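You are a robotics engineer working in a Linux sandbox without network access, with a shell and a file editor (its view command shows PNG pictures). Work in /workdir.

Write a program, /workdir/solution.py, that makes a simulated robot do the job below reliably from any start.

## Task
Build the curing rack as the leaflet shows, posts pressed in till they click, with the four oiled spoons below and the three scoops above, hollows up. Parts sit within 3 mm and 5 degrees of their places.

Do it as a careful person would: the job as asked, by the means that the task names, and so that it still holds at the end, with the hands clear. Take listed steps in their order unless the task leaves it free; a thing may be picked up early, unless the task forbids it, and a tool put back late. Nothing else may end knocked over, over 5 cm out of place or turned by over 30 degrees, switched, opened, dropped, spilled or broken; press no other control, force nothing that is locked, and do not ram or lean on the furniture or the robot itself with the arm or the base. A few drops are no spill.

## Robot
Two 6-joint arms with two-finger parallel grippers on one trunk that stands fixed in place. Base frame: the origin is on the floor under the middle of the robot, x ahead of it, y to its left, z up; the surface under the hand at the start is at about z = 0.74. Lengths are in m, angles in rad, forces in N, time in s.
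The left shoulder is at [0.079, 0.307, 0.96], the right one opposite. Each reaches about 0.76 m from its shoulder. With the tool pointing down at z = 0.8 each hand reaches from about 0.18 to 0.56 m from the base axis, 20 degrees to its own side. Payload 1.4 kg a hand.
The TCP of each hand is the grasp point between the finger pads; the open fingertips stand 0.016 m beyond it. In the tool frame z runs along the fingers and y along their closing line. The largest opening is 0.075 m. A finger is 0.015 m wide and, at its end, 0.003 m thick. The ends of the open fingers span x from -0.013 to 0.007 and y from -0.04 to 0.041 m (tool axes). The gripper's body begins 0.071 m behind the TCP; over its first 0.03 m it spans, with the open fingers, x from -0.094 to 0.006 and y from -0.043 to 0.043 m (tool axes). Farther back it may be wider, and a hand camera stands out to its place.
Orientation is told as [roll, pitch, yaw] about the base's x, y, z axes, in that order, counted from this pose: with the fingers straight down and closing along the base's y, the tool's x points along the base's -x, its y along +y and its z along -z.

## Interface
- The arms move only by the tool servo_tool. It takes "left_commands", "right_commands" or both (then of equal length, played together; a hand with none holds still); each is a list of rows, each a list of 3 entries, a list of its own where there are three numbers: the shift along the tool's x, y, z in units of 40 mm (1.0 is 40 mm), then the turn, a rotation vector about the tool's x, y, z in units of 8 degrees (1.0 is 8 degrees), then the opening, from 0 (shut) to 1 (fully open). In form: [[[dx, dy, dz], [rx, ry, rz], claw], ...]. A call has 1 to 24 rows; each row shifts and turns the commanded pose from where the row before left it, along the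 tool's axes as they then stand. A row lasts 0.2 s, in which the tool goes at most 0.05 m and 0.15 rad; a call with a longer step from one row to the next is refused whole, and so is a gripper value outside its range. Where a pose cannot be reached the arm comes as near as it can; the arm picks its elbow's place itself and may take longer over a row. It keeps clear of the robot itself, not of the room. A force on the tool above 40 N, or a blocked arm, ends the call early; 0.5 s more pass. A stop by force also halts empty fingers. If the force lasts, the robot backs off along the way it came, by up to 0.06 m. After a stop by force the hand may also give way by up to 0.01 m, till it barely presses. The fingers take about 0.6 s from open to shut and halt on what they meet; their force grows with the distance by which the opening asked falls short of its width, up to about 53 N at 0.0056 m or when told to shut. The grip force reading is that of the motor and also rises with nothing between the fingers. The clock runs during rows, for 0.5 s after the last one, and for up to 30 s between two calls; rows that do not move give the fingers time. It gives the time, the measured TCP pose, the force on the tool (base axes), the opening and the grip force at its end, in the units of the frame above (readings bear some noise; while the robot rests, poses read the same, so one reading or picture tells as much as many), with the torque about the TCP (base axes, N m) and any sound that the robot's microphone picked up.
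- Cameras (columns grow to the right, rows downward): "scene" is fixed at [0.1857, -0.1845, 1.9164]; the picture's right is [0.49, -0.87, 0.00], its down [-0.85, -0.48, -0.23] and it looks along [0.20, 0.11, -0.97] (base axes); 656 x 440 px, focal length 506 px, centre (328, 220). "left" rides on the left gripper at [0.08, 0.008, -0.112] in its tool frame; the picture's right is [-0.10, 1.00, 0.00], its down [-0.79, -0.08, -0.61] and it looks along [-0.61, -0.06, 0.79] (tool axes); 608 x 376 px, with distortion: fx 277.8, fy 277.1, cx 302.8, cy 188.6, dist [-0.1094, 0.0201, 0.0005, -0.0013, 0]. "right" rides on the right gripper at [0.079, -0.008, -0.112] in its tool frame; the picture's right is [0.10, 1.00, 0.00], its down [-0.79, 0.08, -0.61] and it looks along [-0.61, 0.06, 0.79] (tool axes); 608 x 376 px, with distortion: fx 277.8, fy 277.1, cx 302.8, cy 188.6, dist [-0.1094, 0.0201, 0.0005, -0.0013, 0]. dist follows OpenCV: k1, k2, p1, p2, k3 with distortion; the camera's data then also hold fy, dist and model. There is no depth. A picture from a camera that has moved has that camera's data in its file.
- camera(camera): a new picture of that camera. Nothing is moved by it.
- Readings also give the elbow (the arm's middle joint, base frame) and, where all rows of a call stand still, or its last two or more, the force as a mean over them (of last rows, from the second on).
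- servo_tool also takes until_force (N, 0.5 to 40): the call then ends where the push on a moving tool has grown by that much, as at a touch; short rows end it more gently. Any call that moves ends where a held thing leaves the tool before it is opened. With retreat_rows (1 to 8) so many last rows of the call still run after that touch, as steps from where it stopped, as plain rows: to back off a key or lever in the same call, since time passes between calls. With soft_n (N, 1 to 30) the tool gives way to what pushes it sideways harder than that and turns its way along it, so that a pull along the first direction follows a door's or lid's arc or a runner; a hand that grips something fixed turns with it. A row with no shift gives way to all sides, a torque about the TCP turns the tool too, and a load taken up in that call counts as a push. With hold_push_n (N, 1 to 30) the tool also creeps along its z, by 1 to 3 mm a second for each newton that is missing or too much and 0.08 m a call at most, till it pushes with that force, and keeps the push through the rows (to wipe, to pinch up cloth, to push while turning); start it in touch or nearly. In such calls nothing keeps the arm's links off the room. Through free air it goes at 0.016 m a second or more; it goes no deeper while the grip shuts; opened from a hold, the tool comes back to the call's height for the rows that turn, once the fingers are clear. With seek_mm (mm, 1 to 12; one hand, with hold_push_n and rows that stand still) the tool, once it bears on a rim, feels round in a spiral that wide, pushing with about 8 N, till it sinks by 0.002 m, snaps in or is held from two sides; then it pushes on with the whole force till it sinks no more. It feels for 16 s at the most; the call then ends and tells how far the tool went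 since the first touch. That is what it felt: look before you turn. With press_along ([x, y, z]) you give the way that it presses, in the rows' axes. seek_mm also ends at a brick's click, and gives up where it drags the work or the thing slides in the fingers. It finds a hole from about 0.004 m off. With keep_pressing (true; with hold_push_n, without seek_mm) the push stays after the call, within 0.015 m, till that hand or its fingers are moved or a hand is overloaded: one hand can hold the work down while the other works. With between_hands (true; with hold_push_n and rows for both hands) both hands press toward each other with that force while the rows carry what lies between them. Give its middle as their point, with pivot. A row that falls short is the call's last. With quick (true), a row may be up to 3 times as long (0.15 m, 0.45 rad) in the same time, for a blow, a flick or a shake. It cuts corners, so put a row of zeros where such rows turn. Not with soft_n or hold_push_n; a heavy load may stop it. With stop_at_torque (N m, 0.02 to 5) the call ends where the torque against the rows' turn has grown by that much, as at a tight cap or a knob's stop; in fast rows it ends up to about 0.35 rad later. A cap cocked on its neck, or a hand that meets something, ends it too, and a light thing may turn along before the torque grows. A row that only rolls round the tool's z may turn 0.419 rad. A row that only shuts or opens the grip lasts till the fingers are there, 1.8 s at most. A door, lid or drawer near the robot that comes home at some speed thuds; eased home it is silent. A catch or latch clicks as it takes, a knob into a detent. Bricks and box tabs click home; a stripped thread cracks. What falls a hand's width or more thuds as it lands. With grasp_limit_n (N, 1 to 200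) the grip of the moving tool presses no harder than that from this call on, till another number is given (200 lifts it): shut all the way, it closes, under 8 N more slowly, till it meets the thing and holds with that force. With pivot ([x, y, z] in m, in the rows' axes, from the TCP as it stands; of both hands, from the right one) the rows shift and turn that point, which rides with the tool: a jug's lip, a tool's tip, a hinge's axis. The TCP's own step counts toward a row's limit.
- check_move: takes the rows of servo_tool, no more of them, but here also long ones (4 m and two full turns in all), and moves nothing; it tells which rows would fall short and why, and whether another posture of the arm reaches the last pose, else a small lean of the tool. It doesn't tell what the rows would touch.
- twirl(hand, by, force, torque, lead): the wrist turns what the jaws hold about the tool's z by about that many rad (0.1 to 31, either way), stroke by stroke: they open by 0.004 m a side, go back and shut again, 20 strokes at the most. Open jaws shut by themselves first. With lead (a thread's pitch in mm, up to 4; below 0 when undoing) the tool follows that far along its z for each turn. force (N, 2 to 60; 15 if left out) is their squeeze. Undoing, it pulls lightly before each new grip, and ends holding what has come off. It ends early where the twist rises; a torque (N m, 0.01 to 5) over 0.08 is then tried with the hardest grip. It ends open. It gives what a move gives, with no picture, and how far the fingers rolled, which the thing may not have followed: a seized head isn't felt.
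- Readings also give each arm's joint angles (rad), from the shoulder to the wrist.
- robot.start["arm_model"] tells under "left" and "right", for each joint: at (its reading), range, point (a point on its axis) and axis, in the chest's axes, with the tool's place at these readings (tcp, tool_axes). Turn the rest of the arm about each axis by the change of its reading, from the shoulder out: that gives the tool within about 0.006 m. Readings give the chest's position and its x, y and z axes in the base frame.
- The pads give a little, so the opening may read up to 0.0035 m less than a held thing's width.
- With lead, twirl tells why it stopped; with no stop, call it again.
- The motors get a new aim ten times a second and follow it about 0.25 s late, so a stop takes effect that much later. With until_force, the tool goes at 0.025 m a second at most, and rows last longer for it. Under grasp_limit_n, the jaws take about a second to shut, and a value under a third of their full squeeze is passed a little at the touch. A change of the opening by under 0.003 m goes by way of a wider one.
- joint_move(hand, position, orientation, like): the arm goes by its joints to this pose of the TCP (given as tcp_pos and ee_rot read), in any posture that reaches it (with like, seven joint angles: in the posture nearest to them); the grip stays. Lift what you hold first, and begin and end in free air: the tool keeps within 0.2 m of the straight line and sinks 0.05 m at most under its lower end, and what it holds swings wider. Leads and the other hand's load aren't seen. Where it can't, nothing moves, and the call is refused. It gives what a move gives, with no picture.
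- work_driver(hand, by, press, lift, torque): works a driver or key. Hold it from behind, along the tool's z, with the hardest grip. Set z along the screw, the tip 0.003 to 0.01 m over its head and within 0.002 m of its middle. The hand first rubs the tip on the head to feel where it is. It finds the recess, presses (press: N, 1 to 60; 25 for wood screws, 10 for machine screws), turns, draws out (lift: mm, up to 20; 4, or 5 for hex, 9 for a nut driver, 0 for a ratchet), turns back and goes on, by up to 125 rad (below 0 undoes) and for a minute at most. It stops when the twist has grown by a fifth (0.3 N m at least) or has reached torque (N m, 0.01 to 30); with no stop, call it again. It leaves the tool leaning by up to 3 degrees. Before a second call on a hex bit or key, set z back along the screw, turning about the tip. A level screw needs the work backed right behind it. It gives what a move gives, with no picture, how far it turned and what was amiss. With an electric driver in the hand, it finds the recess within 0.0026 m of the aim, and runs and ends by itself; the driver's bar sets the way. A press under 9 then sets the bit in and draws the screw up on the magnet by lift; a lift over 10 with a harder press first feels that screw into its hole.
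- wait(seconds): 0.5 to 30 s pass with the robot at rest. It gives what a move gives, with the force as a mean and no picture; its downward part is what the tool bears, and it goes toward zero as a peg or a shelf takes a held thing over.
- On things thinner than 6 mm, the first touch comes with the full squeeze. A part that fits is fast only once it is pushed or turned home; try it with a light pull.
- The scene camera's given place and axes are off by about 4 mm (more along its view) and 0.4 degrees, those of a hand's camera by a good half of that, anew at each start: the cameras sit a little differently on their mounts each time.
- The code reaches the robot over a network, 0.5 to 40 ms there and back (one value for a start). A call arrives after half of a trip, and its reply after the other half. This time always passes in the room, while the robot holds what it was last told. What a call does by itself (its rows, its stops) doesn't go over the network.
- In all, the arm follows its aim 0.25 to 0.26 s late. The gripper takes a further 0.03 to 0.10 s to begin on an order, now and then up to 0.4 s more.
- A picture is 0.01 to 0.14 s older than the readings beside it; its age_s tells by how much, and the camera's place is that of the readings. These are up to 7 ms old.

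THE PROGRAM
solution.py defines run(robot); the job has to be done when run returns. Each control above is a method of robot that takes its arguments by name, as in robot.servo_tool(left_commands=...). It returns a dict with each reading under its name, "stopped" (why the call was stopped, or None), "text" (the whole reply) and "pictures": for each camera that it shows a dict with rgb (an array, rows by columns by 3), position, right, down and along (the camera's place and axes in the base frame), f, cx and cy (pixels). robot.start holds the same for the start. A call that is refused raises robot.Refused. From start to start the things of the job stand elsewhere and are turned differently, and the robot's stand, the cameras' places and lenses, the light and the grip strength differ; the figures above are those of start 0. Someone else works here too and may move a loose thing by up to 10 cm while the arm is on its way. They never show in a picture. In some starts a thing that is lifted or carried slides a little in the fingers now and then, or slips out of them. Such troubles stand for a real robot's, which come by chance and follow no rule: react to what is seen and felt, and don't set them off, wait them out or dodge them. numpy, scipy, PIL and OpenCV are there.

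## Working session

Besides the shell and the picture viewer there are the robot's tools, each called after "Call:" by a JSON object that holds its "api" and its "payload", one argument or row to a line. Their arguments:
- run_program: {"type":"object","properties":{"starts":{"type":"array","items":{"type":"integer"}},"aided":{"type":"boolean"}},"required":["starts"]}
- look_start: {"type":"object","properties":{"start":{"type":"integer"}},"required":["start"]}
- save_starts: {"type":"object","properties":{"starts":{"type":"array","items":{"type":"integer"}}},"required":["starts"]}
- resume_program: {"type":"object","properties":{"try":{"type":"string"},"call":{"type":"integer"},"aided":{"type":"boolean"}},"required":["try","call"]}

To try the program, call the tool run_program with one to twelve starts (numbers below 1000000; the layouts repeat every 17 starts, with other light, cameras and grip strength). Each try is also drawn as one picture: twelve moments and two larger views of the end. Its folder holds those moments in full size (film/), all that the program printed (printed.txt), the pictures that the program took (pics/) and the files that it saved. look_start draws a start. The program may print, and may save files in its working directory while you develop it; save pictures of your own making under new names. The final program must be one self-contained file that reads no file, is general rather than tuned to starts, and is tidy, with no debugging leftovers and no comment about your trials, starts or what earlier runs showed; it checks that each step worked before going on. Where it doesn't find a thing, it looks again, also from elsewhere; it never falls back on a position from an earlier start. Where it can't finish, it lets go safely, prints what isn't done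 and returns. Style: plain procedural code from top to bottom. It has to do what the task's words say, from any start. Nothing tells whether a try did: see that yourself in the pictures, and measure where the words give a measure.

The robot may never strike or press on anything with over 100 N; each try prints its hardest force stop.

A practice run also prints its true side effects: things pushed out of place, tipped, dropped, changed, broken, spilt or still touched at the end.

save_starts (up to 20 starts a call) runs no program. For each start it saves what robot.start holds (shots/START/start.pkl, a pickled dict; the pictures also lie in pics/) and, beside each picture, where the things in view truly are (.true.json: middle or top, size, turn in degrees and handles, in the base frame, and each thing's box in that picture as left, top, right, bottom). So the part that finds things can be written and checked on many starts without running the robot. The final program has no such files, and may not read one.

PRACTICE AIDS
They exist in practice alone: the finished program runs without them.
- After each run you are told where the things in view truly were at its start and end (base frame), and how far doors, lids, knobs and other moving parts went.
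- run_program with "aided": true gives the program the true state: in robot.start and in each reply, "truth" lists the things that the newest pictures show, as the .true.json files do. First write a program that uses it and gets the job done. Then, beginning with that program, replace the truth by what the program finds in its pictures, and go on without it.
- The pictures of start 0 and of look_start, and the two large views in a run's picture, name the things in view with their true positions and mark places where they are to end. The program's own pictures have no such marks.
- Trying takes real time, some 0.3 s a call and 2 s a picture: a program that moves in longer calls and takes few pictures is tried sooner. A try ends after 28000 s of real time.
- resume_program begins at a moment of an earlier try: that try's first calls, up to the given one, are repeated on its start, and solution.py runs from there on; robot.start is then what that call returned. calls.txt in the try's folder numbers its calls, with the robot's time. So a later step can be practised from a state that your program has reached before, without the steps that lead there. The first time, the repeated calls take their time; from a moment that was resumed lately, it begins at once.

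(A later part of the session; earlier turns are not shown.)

View /workdir/v/a.png

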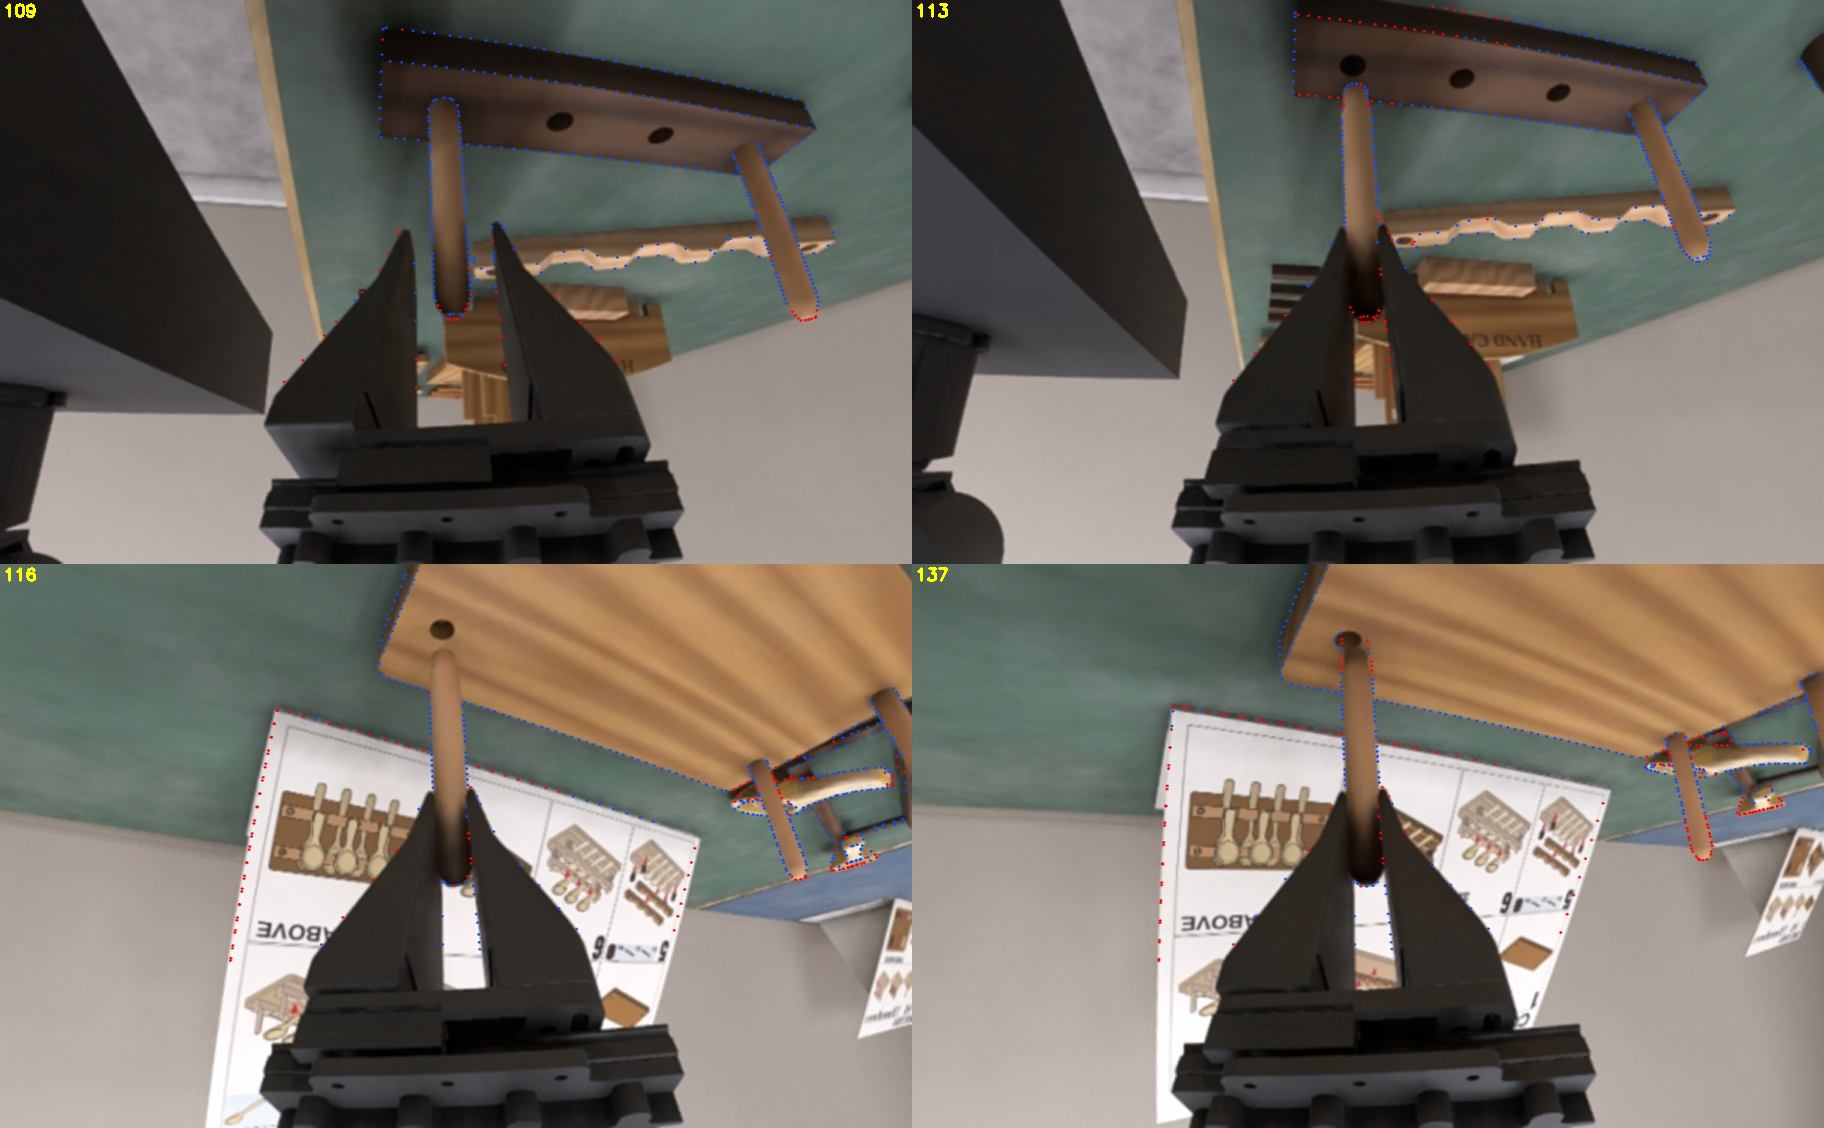

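```bash
cd /workdir; ls; wc -l src/*; cat build.sh; cat src/10_head.py src/20_shapes.py src/30_estimate.py
```

```text
build.sh
dev
pics
runs
shots
solution.py
src
start0
v
   155 src/10_head.py
   136 src/20_shapes.py
   180 src/30_estimate.py
   284 src/40_fit.py
   397 src/50_find.py
   319 src/55_plan.py
   196 src/60_move.py
   191 src/70_watch.py
   268 src/80_handle.py
    74 src/90_run.py
  2200 total
#!/bin/sh
# final: ./build.sh ; development: ./build.sh hook.py
cd /workdir; cat src/[0-9]*.py > dev/sol.py; cp dev/sol.py solution.py; [ -n "$1" ] && cat dev/$1 >> solution.py; true
"""Builds the curing rack: posts, spoon combs, spoons, spacers, scoop combs, scoops.

Lengths are in mm and the table top is z = 0. The outlines of the known parts are fitted to
the pictures of the hand cameras. One Gaussian estimate holds the poses of all things together
with the errors of both arms, so every picture also calibrates the arm that took it. Each part
is carried to its place with a grasp that is planned against this estimate; where no single
grasp will do, the part is put down on the way and gripped anew, also by the other hand.
"""
import cv2
import numpy as np
from scipy.linalg import block_diag
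from scipy.ndimage import distance_transform_edt
from scipy.optimize import linear_sum_assignment
from scipy.spatial import ConvexHull
from scipy.spatial.transform import Rotation

DEG = np.pi / 180
TABLE_HEIGHT = 740.0
SIDE = {"left": 1, "right": -1}
OTHER = {"left": "right", "right": "left"}


# ---------------------------------------------------------------- poses

def turn(axis, angle):
    """Poses (one for each angle) turned about the x, y or z axis."""
    angle = np.asarray(angle, float)
    result = np.tile(np.eye(4), angle.shape + (1, 1))
    i, j = (axis + 1) % 3, (axis + 2) % 3
    result[..., i, i] = result[..., j, j] = np.cos(angle)
    result[..., j, i] = np.sin(angle)
    result[..., i, j] = -np.sin(angle)
    return result


def shift(x=0.0, y=0.0, z=0.0):
    offset = np.stack(np.broadcast_arrays(x, y, z), -1)
    result = np.tile(np.eye(4), offset.shape[:-1] + (1, 1))
    result[..., :3, 3] = offset
    return result


def inverse(pose):
    result = pose.copy()
    result[..., :3, :3] = np.swapaxes(pose[..., :3, :3], -1, -2)
    result[..., :3, 3:] = -result[..., :3, :3] @ pose[..., :3, 3:]
    return result


def apply(pose, points):
    return points @ np.swapaxes(pose[..., :3, :3], -1, -2) + pose[..., None, :3, 3]


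def motion(twist):
    """The pose for a shift and a rotation vector."""
    result = shift(*twist[:3])
    result[:3, :3] = cv2.Rodrigues(np.array(twist[3:], float))[0]
    return result


def twist_of(pose):
    return np.r_[pose[:3, 3], Rotation.from_matrix(pose[:3, :3]).as_rotvec()]


def adjoint(pose):
    """Expresses small motions of the frame at pose in the frame that pose is given in."""
    result = np.zeros((6, 6))
    result[:3, :3] = result[3:, 3:] = pose[:3, :3]
    x, y, z = pose[:3, 3]
    result[:3, 3:] = np.array([[0, -z, y], [z, 0, -x], [-y, x, 0]]) @ pose[:3, :3]
    return result


def length(vectors):
    return np.sqrt(np.einsum("...i,...i", vectors, vectors))


def unit(vectors):
    return vectors / (length(vectors)[..., None] + 1e-12)


def grid(*axes):
    """All combinations of the values, as one array for each axis."""
    return [a.ravel() for a in np.meshgrid(*axes, indexing="ij")]


def aim(x, y, z, yaw=0.0, tilt=0.0):
    """A tool pose: fingers down, leant forward by tilt and then turned by yaw (degrees)."""
    return shift(x, y, z) @ turn(2, yaw * DEG) @ turn(1, np.pi - tilt * DEG)


# ---------------------------------------------------------------- the arms

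JOINT_AXES = (2, 1, 1, 1, 0, 2)
LINKS = shift(*np.array([[20, 0, 0], [0, 0, 264], [-60, 0, 245], [0, 0, 74], [0, 0, 0],
                         [44, 0, 166.3]]).T)
JOINT_LOW = np.array([-2.583, -1.535, 0.45, -1.535, -1.535, -2.059])
JOINT_HIGH = np.array([2.583, 2.059, 3.054, 1.535, 1.535, 2.059])
LINK_WEIGHTS = 9.81 * np.array([0.15, 1.47, 0.98, 0.46, 0.35, 0.75])
LINK_CENTRES = np.array([[0, 0, 0], [0, 0, 130], [-50, 0, 120], [0, 0, 50], [0, 0, 20], [0, 0, 60]])
SAG = np.array([0, 0.04, 0.04, 0.33, 0.5, 0]) * DEG
BACKLASH = np.array([0, 0.04, 0, 0.1, 0.07, 0]) * DEG


def joint_frames(base, angles):
    """The frames of the six joints and then of the tool."""
    frames = []
    for i, axis in enumerate(JOINT_AXES):
        frames.append(base @ turn(axis, angles[..., i]))
        base = frames[-1] @ LINKS[i]
    return frames + [base]


def joint_angles(base, tool):
    """The joint angles for tool poses, and how far (rad) they keep inside their ranges."""
    wrist = inverse(base) @ tool @ inverse(LINKS[5])
    swing = np.arctan2(wrist[..., 1, 3], wrist[..., 0, 3])
    wrist = turn(2, -swing) @ wrist
    lean = -np.arcsin(np.clip(wrist[..., 1, 2], -1, 1))
    pitch = np.arctan2(wrist[..., 0, 2], wrist[..., 2, 2]) % (2 * np.pi)
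    rest = turn(0, -lean) @ turn(1, -pitch) @ wrist
    roll = np.arctan2(rest[..., 1, 0], rest[..., 0, 0])
    out = wrist[..., 0, 3] - 20 - 74 * np.sin(pitch)
    up = wrist[..., 2, 3] - 74 * np.cos(pitch)
    upper, fore, crook = 264, np.hypot(60, 245), np.arctan2(60, 245)
    cosine = (out ** 2 + up ** 2 - upper ** 2 - fore ** 2) / (2 * upper * fore)
    bend = np.arccos(np.clip(cosine, -1, 1))
    lift = np.arctan2(out, up) - np.arctan2(fore * np.sin(bend), upper + fore * np.cos(bend))
    angles = np.stack([swing, lift, bend + crook, pitch - lift - bend - crook, lean, roll], -1)
    slack = np.minimum(angles - JOINT_LOW, JOINT_HIGH - angles).min(-1)
    return angles, slack - np.maximum(cosine - 1, 0)


def joint_loads(angles):
    """The torques (N m) with which gravity turns the joints."""
    frames = joint_frames(np.eye(4), angles)
    centres = np.array([apply(f, c[None])[0] for f, c in zip(frames, LINK_CENTRES)])
    torques = np.zeros(6)
    for i, axis in enumerate(JOINT_AXES):
        x, y, _ = LINK_WEIGHTS[i:] @ (centres[i:] - frames[i][:3, 3])
        torques[i] = frames[i][:3, axis] @ [-y, x, 0]
    return torques / 1000


def droop(angles):
    """How far gravity bends each joint beyond its reading."""
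    loads = joint_loads(angles)
    return SAG * loads + BACKLASH * np.tanh(loads / 0.05)


def levers(frames, point):
    """How each joint moves a point that rides on the tool."""
    return np.array([np.cross(f[:3, axis], point - f[:3, 3]) for f, axis in zip(frames, JOINT_AXES)])


# ---------------------------------------------------------------- shapes

TABLE, OAK, BEECH, DOWEL, PALE, HOLLOW, DARK, HOLE, BLACK, PAPER, STEEL, UNSEEN = range(12)


def block(low, high):
    return np.stack(grid(*zip(low, high)), -1).astype(float)


def oval(x, y, z, a, b, count=20):
    angle = np.arange(count) * 2 * np.pi / count
    return np.stack([x + a * np.cos(angle), y + b * np.sin(angle), np.full(count, z)], -1)


def lathe(profile):
    return np.vstack([oval(0, 0, z, r, r, 16) for z, r in profile])


def solid(material, parts, holes=(), lining=HOLE, smooth=False, boxes=None, seams=()):
    """A shape made of convex parts; holes are (x, y, z, a, b) ovals on its level faces."""
    planes, starts, edges = [], [], []
    for corners in parts:
        hull = ConvexHull(corners)
        starts.append(sum(map(len, planes)))
        planes.append(np.unique(hull.equations.round(5), axis=0))
        face, k = np.nonzero(hull.neighbors > np.arange(len(hull.neighbors))[:, None])
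        a = corners[hull.simplices[face, (k + 1) % 3]]
        b = corners[hull.simplices[face, (k + 2) % 3]]
        n, m = hull.equations[face, :3], hull.equations[hull.neighbors[face, k], :3]
        seam = np.isin(a[:, 0], seams) & (a[:, 0] == b[:, 0])
        bend = (n * m).sum(1)
        edges.append(np.c_[a, b, n, m, bend < 0.8][(bend < 0.99999) & ~seam])
    middle = np.vstack(parts)[:, 2].mean()
    for hole in holes:
        rim = oval(*hole, 32)
        normal = np.tile([0, 0, np.sign(hole[2] - middle)], (len(rim), 1))
        edges.append(np.c_[rim, np.roll(rim, 1, 0), normal, normal, np.ones(len(rim))])
    edges = np.vstack(edges)
    along = edges[:, 3:6] - edges[:, :3]
    count = np.ceil(length(along) / 2).astype(int)
    index = np.repeat(np.arange(len(edges)), count)
    share = np.concatenate([(np.arange(n) + 0.5) / n for n in count])
    corners = np.vstack(parts)
    boxes = np.array(boxes or [(p.min(0), p.max(0)) for p in parts], float)
    planes, starts = np.vstack(planes).astype(np.float32), np.array(starts)
    scatter = np.random.default_rng(0).uniform(corners.min(0), corners.max(0), (800, 3))
    inside = np.maximum.reduceat(scatter @ planes[:, :3].T + planes[:, 3], starts, 1).min(1) < -0.4
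    return dict(material=material, lining=lining, smooth=smooth, holes=holes, corners=corners,
                planes=planes, starts=starts, low=corners.min(0), high=corners.max(0),
                parts=parts, boxes=boxes, inside=scatter[inside][:100],
                points=edges[index, :3] + share[:, None] * along[index],
                tangents=unit(along)[index], spans=(length(along) / count)[index],
                normals=edges[index, 6:12].reshape(-1, 2, 3), sharp=edges[index, 12] > 0)


def board_shape():
    rim = np.vstack([oval(x, y, z, 8, 8, 16) for x in (-134, 134) for y in (-67, 67) for z in (0, 18)])
    return solid(OAK, [rim], [(u, v, 18, 5.4, 5.4) for u, v in POST_SPOTS])


def comb_shape(notches, top, bottom):
    feet = [-137.5] + [u + s * bottom for u in notches for s in (-1, 1)] + [137.5]
    crowns = [-137.5] + [u + s * top for u in notches for s in (-1, 1)] + [137.5]
    teeth = [np.array([(x, y, z) for z, ends in ((14, feet), (22, crowns))
                       for x in ends[i:i + 2] for y in (-11, 11)], float)
             for i in range(0, len(feet), 2)]
    holes = [(u, 0, z, 6.7, 6.7) for u in (-122, 122) for z in (0, 22)]
    return solid(BEECH, [block((-137.5, -11, 0), (137.5, 11, 14))] + teeth, holes,
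                 boxes=[((-137.5, -11, 0), (137.5, 11, 22))])


def carved_shape(sections, bowl, hollow, squareness):
    """Handle sections are (x, y, half width, bottom, top), bowl slices (x, y, z, a, b)."""
    circle = oval(0, 0, 0, 1, 1, 16)[:, :2].round(6)
    across, up = (np.sign(circle) * abs(circle) ** squareness).T
    rings = [np.c_[np.full(16, x), y + w * across, (high + low + (high - low) * up) / 2]
             for x, y, w, low, high in sections]
    parts = [np.vstack(rings[:4])] + [np.vstack(pair) for pair in zip(rings[3:], rings[4:])]
    parts.append(np.vstack([oval(*level, 24) for level in bowl]))
    return solid(PALE, parts, [hollow], HOLLOW, True, seams=[s[0] for s in sections[3:]])


def rest_shape(gauge):
    rails = [block((-135, y - 7, 0), (135, y + 7, 13.5)) for y in (-gauge / 2, gauge / 2)]
    ties = [block((x - 7, 7 - gauge / 2, 0), (x + 7, gauge / 2 - 7, 5)) for x in (-125, 125)]
    return solid(DARK, rails + ties)


def finger_shape(levels, side):
    """Levels are (z, front x, back x, inner y, outer y) in the tool's axes, for the shut hand."""
    slices = [block((front, inner, z), (back, outer, z)) * [1, side, 1]
              for z, front, back, inner, outer in levels]
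    return solid(STEEL, [np.vstack(pair) for pair in zip(slices, slices[1:])])


POST_SPOTS = [(-122, 39), (122, 39), (-122, -39), (122, -39)]
SPOON_SPOTS = (-75, -25, 25, 75)
SCOOP_SPOTS = (-66, 0, 66)
BOARD_TOP = 18
POST_LENGTH = 100
POST_SEAT = 5
POST_TRAVEL = 3
HOLDER_FLOOR = 5
FINGER = [(15.4, -4.2, 5.9, 0.1, 2.4), (11.3, -7.4, 6.9, 0, 3), (3.3, -14.8, 6.9, 0, 4.5),
          (-8.7, -25.1, 6.9, 0.45, 6.4), (-22.7, -35.3, 6.9, 1.1, 11.2), (-35.7, -46.1, 6.9, 1.7, 16.9),
          (-48.7, -76, 6.9, 3, 22.3), (-60, -92, 6.9, 3.5, 27)]
SPOON = ([(-86, 0.1, 3, 3.3, 9.1), (-84, 0.1, 6.4, 1.5, 10.4), (-78, -0.1, 8.9, 0.4, 10.2),
          (-50, -1.1, 7.7, 0.4, 10), (-15, -0.7, 6, 1, 9.4), (15, 0.5, 4.3, 1, 11.3),
          (24, 0.8, 7.2, 0.4, 11.9), (36, 1, 14.9, 1.5, 11.9)],
         [(57, 0, 0, 17, 9.9), (56.8, 0, 4, 22.8, 14.7), (57.1, 0.1, 8, 26.5, 18.6), (56.9, 0.3, 12, 28.8, 20.5)],
         (56.5, 0.45, 12, 24.7, 16.6), 0.56)
SCOOP = ([(-56.8, -0.2, 5.6, 2.3, 11.7), (-55, -0.4, 7.6, 0.4, 12.1), (-50, -0.6, 9.5, 0.1, 12),
          (-35, -0.8, 9.2, 0.1, 12.2), (-22, -0.7, 7.9, 0.1, 14.2), (-10, -0.4, 6.7, 0.1, 18.1),
          (-1, -0.2, 8.4, 0.1, 19.8), (10, 0.1, 17.2, 1, 19.9)],
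         [(30, 0, 0, 14, 12.5), (29.6, 0, 6, 20.8, 17), (29.9, 0, 13, 24.8, 21.8), (29.9, 0.2, 20, 27.1, 24.7)],
         (29.7, 0.1, 20, 22.7, 20.1), 0.46)
SHAPES = {
    "board": board_shape(),
    "post": solid(DOWEL, [lathe([(0, 3.7), (1.3, 5), (13, 5)]), lathe([(13, 6), (93, 6), (100, 3)])], smooth=True),
    "spacer": solid(DARK, [lathe([(0, 12), (26, 12)])], [(0, 0, z, 6.7, 6.7) for z in (0, 26)], BLACK, True),
    "spoon bowl comb": comb_shape(SPOON_SPOTS, 22.5, 12.5),
    "spoon handle comb": comb_shape(SPOON_SPOTS, 11.5, 8.5),
    "scoop bowl comb": comb_shape(SCOOP_SPOTS, 22.5, 12.5),
    "scoop handle comb": comb_shape(SCOOP_SPOTS, 13.7, 10.7),
    "spoon": carved_shape(*SPOON),
    "scoop": carved_shape(*SCOOP),
    "spoon rest": rest_shape(107),
    "scoop rest": rest_shape(71),
    "holder": solid(DARK, [block((-100, -20, 0), (100, 20, 18))]),
    "leaflet": solid(PAPER, [block((-210, 0, -1), (210, 300, 0))], boxes=[((-215, -5, -150), (215, 305, 2))]),
    "finger+": finger_shape(FINGER, 1),
    "finger-": finger_shape(FINGER, -1),
    "palm": solid(UNSEEN, [block((-95, -70, -100), (9, 70, -57))], boxes=[((-95, -50, -260), (105, 50, -57))]),
}


# ---------------------------------------------------------------- the estimate
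#
# A thing is a dict with its kind, its pose on its parent (None, the board, a tool, ...) and its
# slot in the covariance. A tool has 18 numbers there: errors of its joints' zeros, errors that
# depend on the posture, and the error of its base.

ZERO_SIGMA = np.full(6, 1.3 * DEG)
WOBBLE_SIGMA = np.array([0.07, 0.1, 0.1, 0.15, 0.15, 0.15]) * DEG
WOBBLE_RANGE = np.array([0.03, 0.5, 0.5, 0.5, 0.3, 0.3])
BASE_SIGMA = np.array([1.5, 1.5, 2.5, 0.6 * DEG, 0.6 * DEG, 0.01 * DEG])
MOUNT_SIGMA = np.array([2.5, 2.5, 2.5, 0.3 * DEG, 0.3 * DEG, 0.3 * DEG])
FLAT_SIGMA = np.array([6, 6, 0.15, 0.1 * DEG, 0.1 * DEG, 4 * DEG])


def new_slot(state, sigma):
    start = len(state["covariance"])
    state["covariance"] = np.pad(state["covariance"], (0, len(sigma)))
    slot = slice(start, start + len(sigma))
    state["covariance"][slot, slot] = np.diag(np.square(sigma))
    return slot


def add_thing(state, kind, pose, sigma, parent=None):
    thing = dict(kind=kind, pose=pose, parent=parent, slot=new_slot(state, sigma), failures=0, fast=False)
    state["things"].append(thing)
    return thing


def remove_thing(state, thing):
    state["things"] = [t for t in state["things"] if t is not thing and t["parent"] is not thing]


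def is_among(thing, things):
    return any(thing is other for other in things)


def things_of(state, *kinds):
    return [t for t in state["things"] if t["kind"] in kinds]


def in_hand(thing):
    return "hand" in (thing["parent"] or {})


def world_pose(thing):
    return thing["pose"] if thing["parent"] is None else world_pose(thing["parent"]) @ thing["pose"]


def set_pose(state, thing, pose, parent, sigma, axes=None):
    """Forgets what was known of a thing. Sigma is along its own axes or those of the pose axes."""
    thing["pose"] = pose if parent is None else inverse(world_pose(parent)) @ pose
    thing["parent"] = parent
    spread = np.diag(sigma) if axes is None else adjoint(inverse(pose) @ axes) * sigma
    slot, covariance = thing["slot"], state["covariance"]
    covariance[slot, :] = covariance[:, slot] = 0
    covariance[slot, slot] = spread @ spread.T


def loosen(state, thing, sigma, axes=None):
    """Allows for a thing having moved by about sigma."""
    spread = np.diag(sigma) if axes is None else adjoint(inverse(world_pose(thing)) @ axes) * sigma
    state["covariance"][thing["slot"], thing["slot"]] += spread @ spread.T


def pose_tool(tool):
    """Sets a tool's true pose, and how it depends on the arm's errors, from the joint readings."""
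    base = true_base(tool)
    frames = joint_frames(base, true_angles(tool))
    tool["pose"] = frames[-1]
    back = inverse(frames[-1])
    joints = np.array([adjoint(back @ f)[:, 3 + axis] for f, axis in zip(frames, JOINT_AXES)]).T
    tool["jacobian"] = np.hstack([joints, joints, adjoint(back @ base)])


def true_base(tool):
    return tool["base"] @ motion(tool["errors"][12:])


def true_angles(tool):
    return tool["angles"] + tool["droop"] + tool["errors"][:6] + tool["errors"][6:12]


def readings_for(tool, angles):
    """The joint readings at which the arm truly stands in a posture."""
    return angles - droop(angles) - tool["errors"][:6] - tool["errors"][6:12]


def unsettle(state, tool, kept=np.zeros(6), size=1.0):
    """Lets what is known of the errors that depend on an arm's posture and load fade."""
    wobble = slice(tool["slot"].start + 6, tool["slot"].start + 12)
    covariance = state["covariance"]
    covariance[wobble, :] *= kept[:, None]
    covariance[:, wobble] *= kept
    covariance[wobble, wobble] += np.diag((size * WOBBLE_SIGMA) ** 2 * (1 - kept ** 2))
    tool["errors"][6:12] *= kept
    pose_tool(tool)


def set_posture(state, hand, angles, opening):
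    tool = state["tools"][hand]
    kept = np.exp(-length(angles - tool["angles"]) / WOBBLE_RANGE)
    tool.update(angles=angles, droop=droop(angles), opening=opening)
    for finger, side in zip(tool["fingers"], (1, -1)):
        finger["pose"] = shift(0, side * opening / 2, 0)
    unsettle(state, tool, kept)


def jacobian(state, thing, frame):
    """How the numbers of the estimate move a thing, as a motion in the axes of frame."""
    result = np.zeros((6, len(state["covariance"])))
    back = inverse(frame)
    while thing is not None:
        if thing["slot"] is not None:
            result[:, thing["slot"]] = adjoint(back @ world_pose(thing)) @ thing.get("jacobian", np.eye(6))
        thing = thing["parent"]
    return result


def fuse(state, rows, information, gradient):
    """Kalman update with a measurement of the motion rows @ numbers."""
    spread = state["covariance"] @ rows.T
    gain = spread @ np.linalg.inv(np.eye(6) + information @ rows @ spread)
    change = gain @ gradient
    covariance = state["covariance"] - gain @ information @ spread.T
    state["covariance"] = (covariance + covariance.T) / 2
    for tool in state["tools"].values():
        tool["errors"] += change[tool["slot"]]
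        pose_tool(tool)
    for thing in state["things"] + [tool["camera"] for tool in state["tools"].values()]:
        if thing["slot"] is not None:
            thing["pose"] = thing["pose"] @ motion(change[thing["slot"]])


def read_pose(reply, hand):
    pose = shift(*np.array(reply[hand + "_tcp_pos"]) * 1000 - [0, 0, TABLE_HEIGHT])
    pose[:3, :3] = Rotation.from_euler("xyz", reply[hand + "_ee_rot"]).as_matrix()
    return pose @ turn(1, np.pi)


def read_camera(picture):
    pose = shift(*np.array(picture["position"]) * 1000 - [0, 0, TABLE_HEIGHT])
    u, _, v = np.linalg.svd(np.array([picture["right"], picture["down"], picture["along"]]).T)
    pose[:3, :3] = u @ v
    return pose


def listen(state, reply):
    state["snaps"] += any(sound in str(reply.get("heard")) for sound in ("snap", "click"))


def take_readings(state, reply):
    state["reply"] = reply
    for hand, tool in state["tools"].items():
        angles, _ = joint_angles(tool["base"], read_pose(reply, hand))
        set_posture(state, hand, angles, 1000 * reply[hand + "_gripper_width"])


def new_state(robot):
    start = robot.start
    state = dict(robot=robot, covariance=np.zeros((0, 0)), things=[], lost=[], tools={}, snaps=0, surveys=0,
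                 random=np.random.default_rng(0))
    chest = np.array(start["chest position"]) * 1000 - [0, 0, TABLE_HEIGHT]
    for hand, side in SIDE.items():
        mount = inverse(read_pose(start, hand)) @ read_camera(start["pictures"][hand])
        tool = dict(hand=hand, parent=None, base=shift(*chest + [60, 300 * side, 0]), mount=mount,
                    slot=new_slot(state, np.r_[ZERO_SIGMA, WOBBLE_SIGMA, BASE_SIGMA]),
                    errors=np.zeros(18), angles=np.zeros(6), command=read_pose(start, hand),
                    claw=1.0, held=None, tints=[], barred=[])
        tool["camera"] = dict(parent=tool, pose=mount, slot=new_slot(state, MOUNT_SIGMA))
        parts = [dict(kind=kind, parent=tool, pose=np.eye(4), slot=None)
                 for kind in ("finger+", "finger-", "palm")]
        tool["fingers"] = parts[:2]
        state["things"] += parts
        state["tools"][hand] = tool
    state["board"] = add_thing(state, "board", shift(z=-100), np.zeros(6))
    state["board"]["adrift"] = False
    take_readings(state, start)
    return state
```

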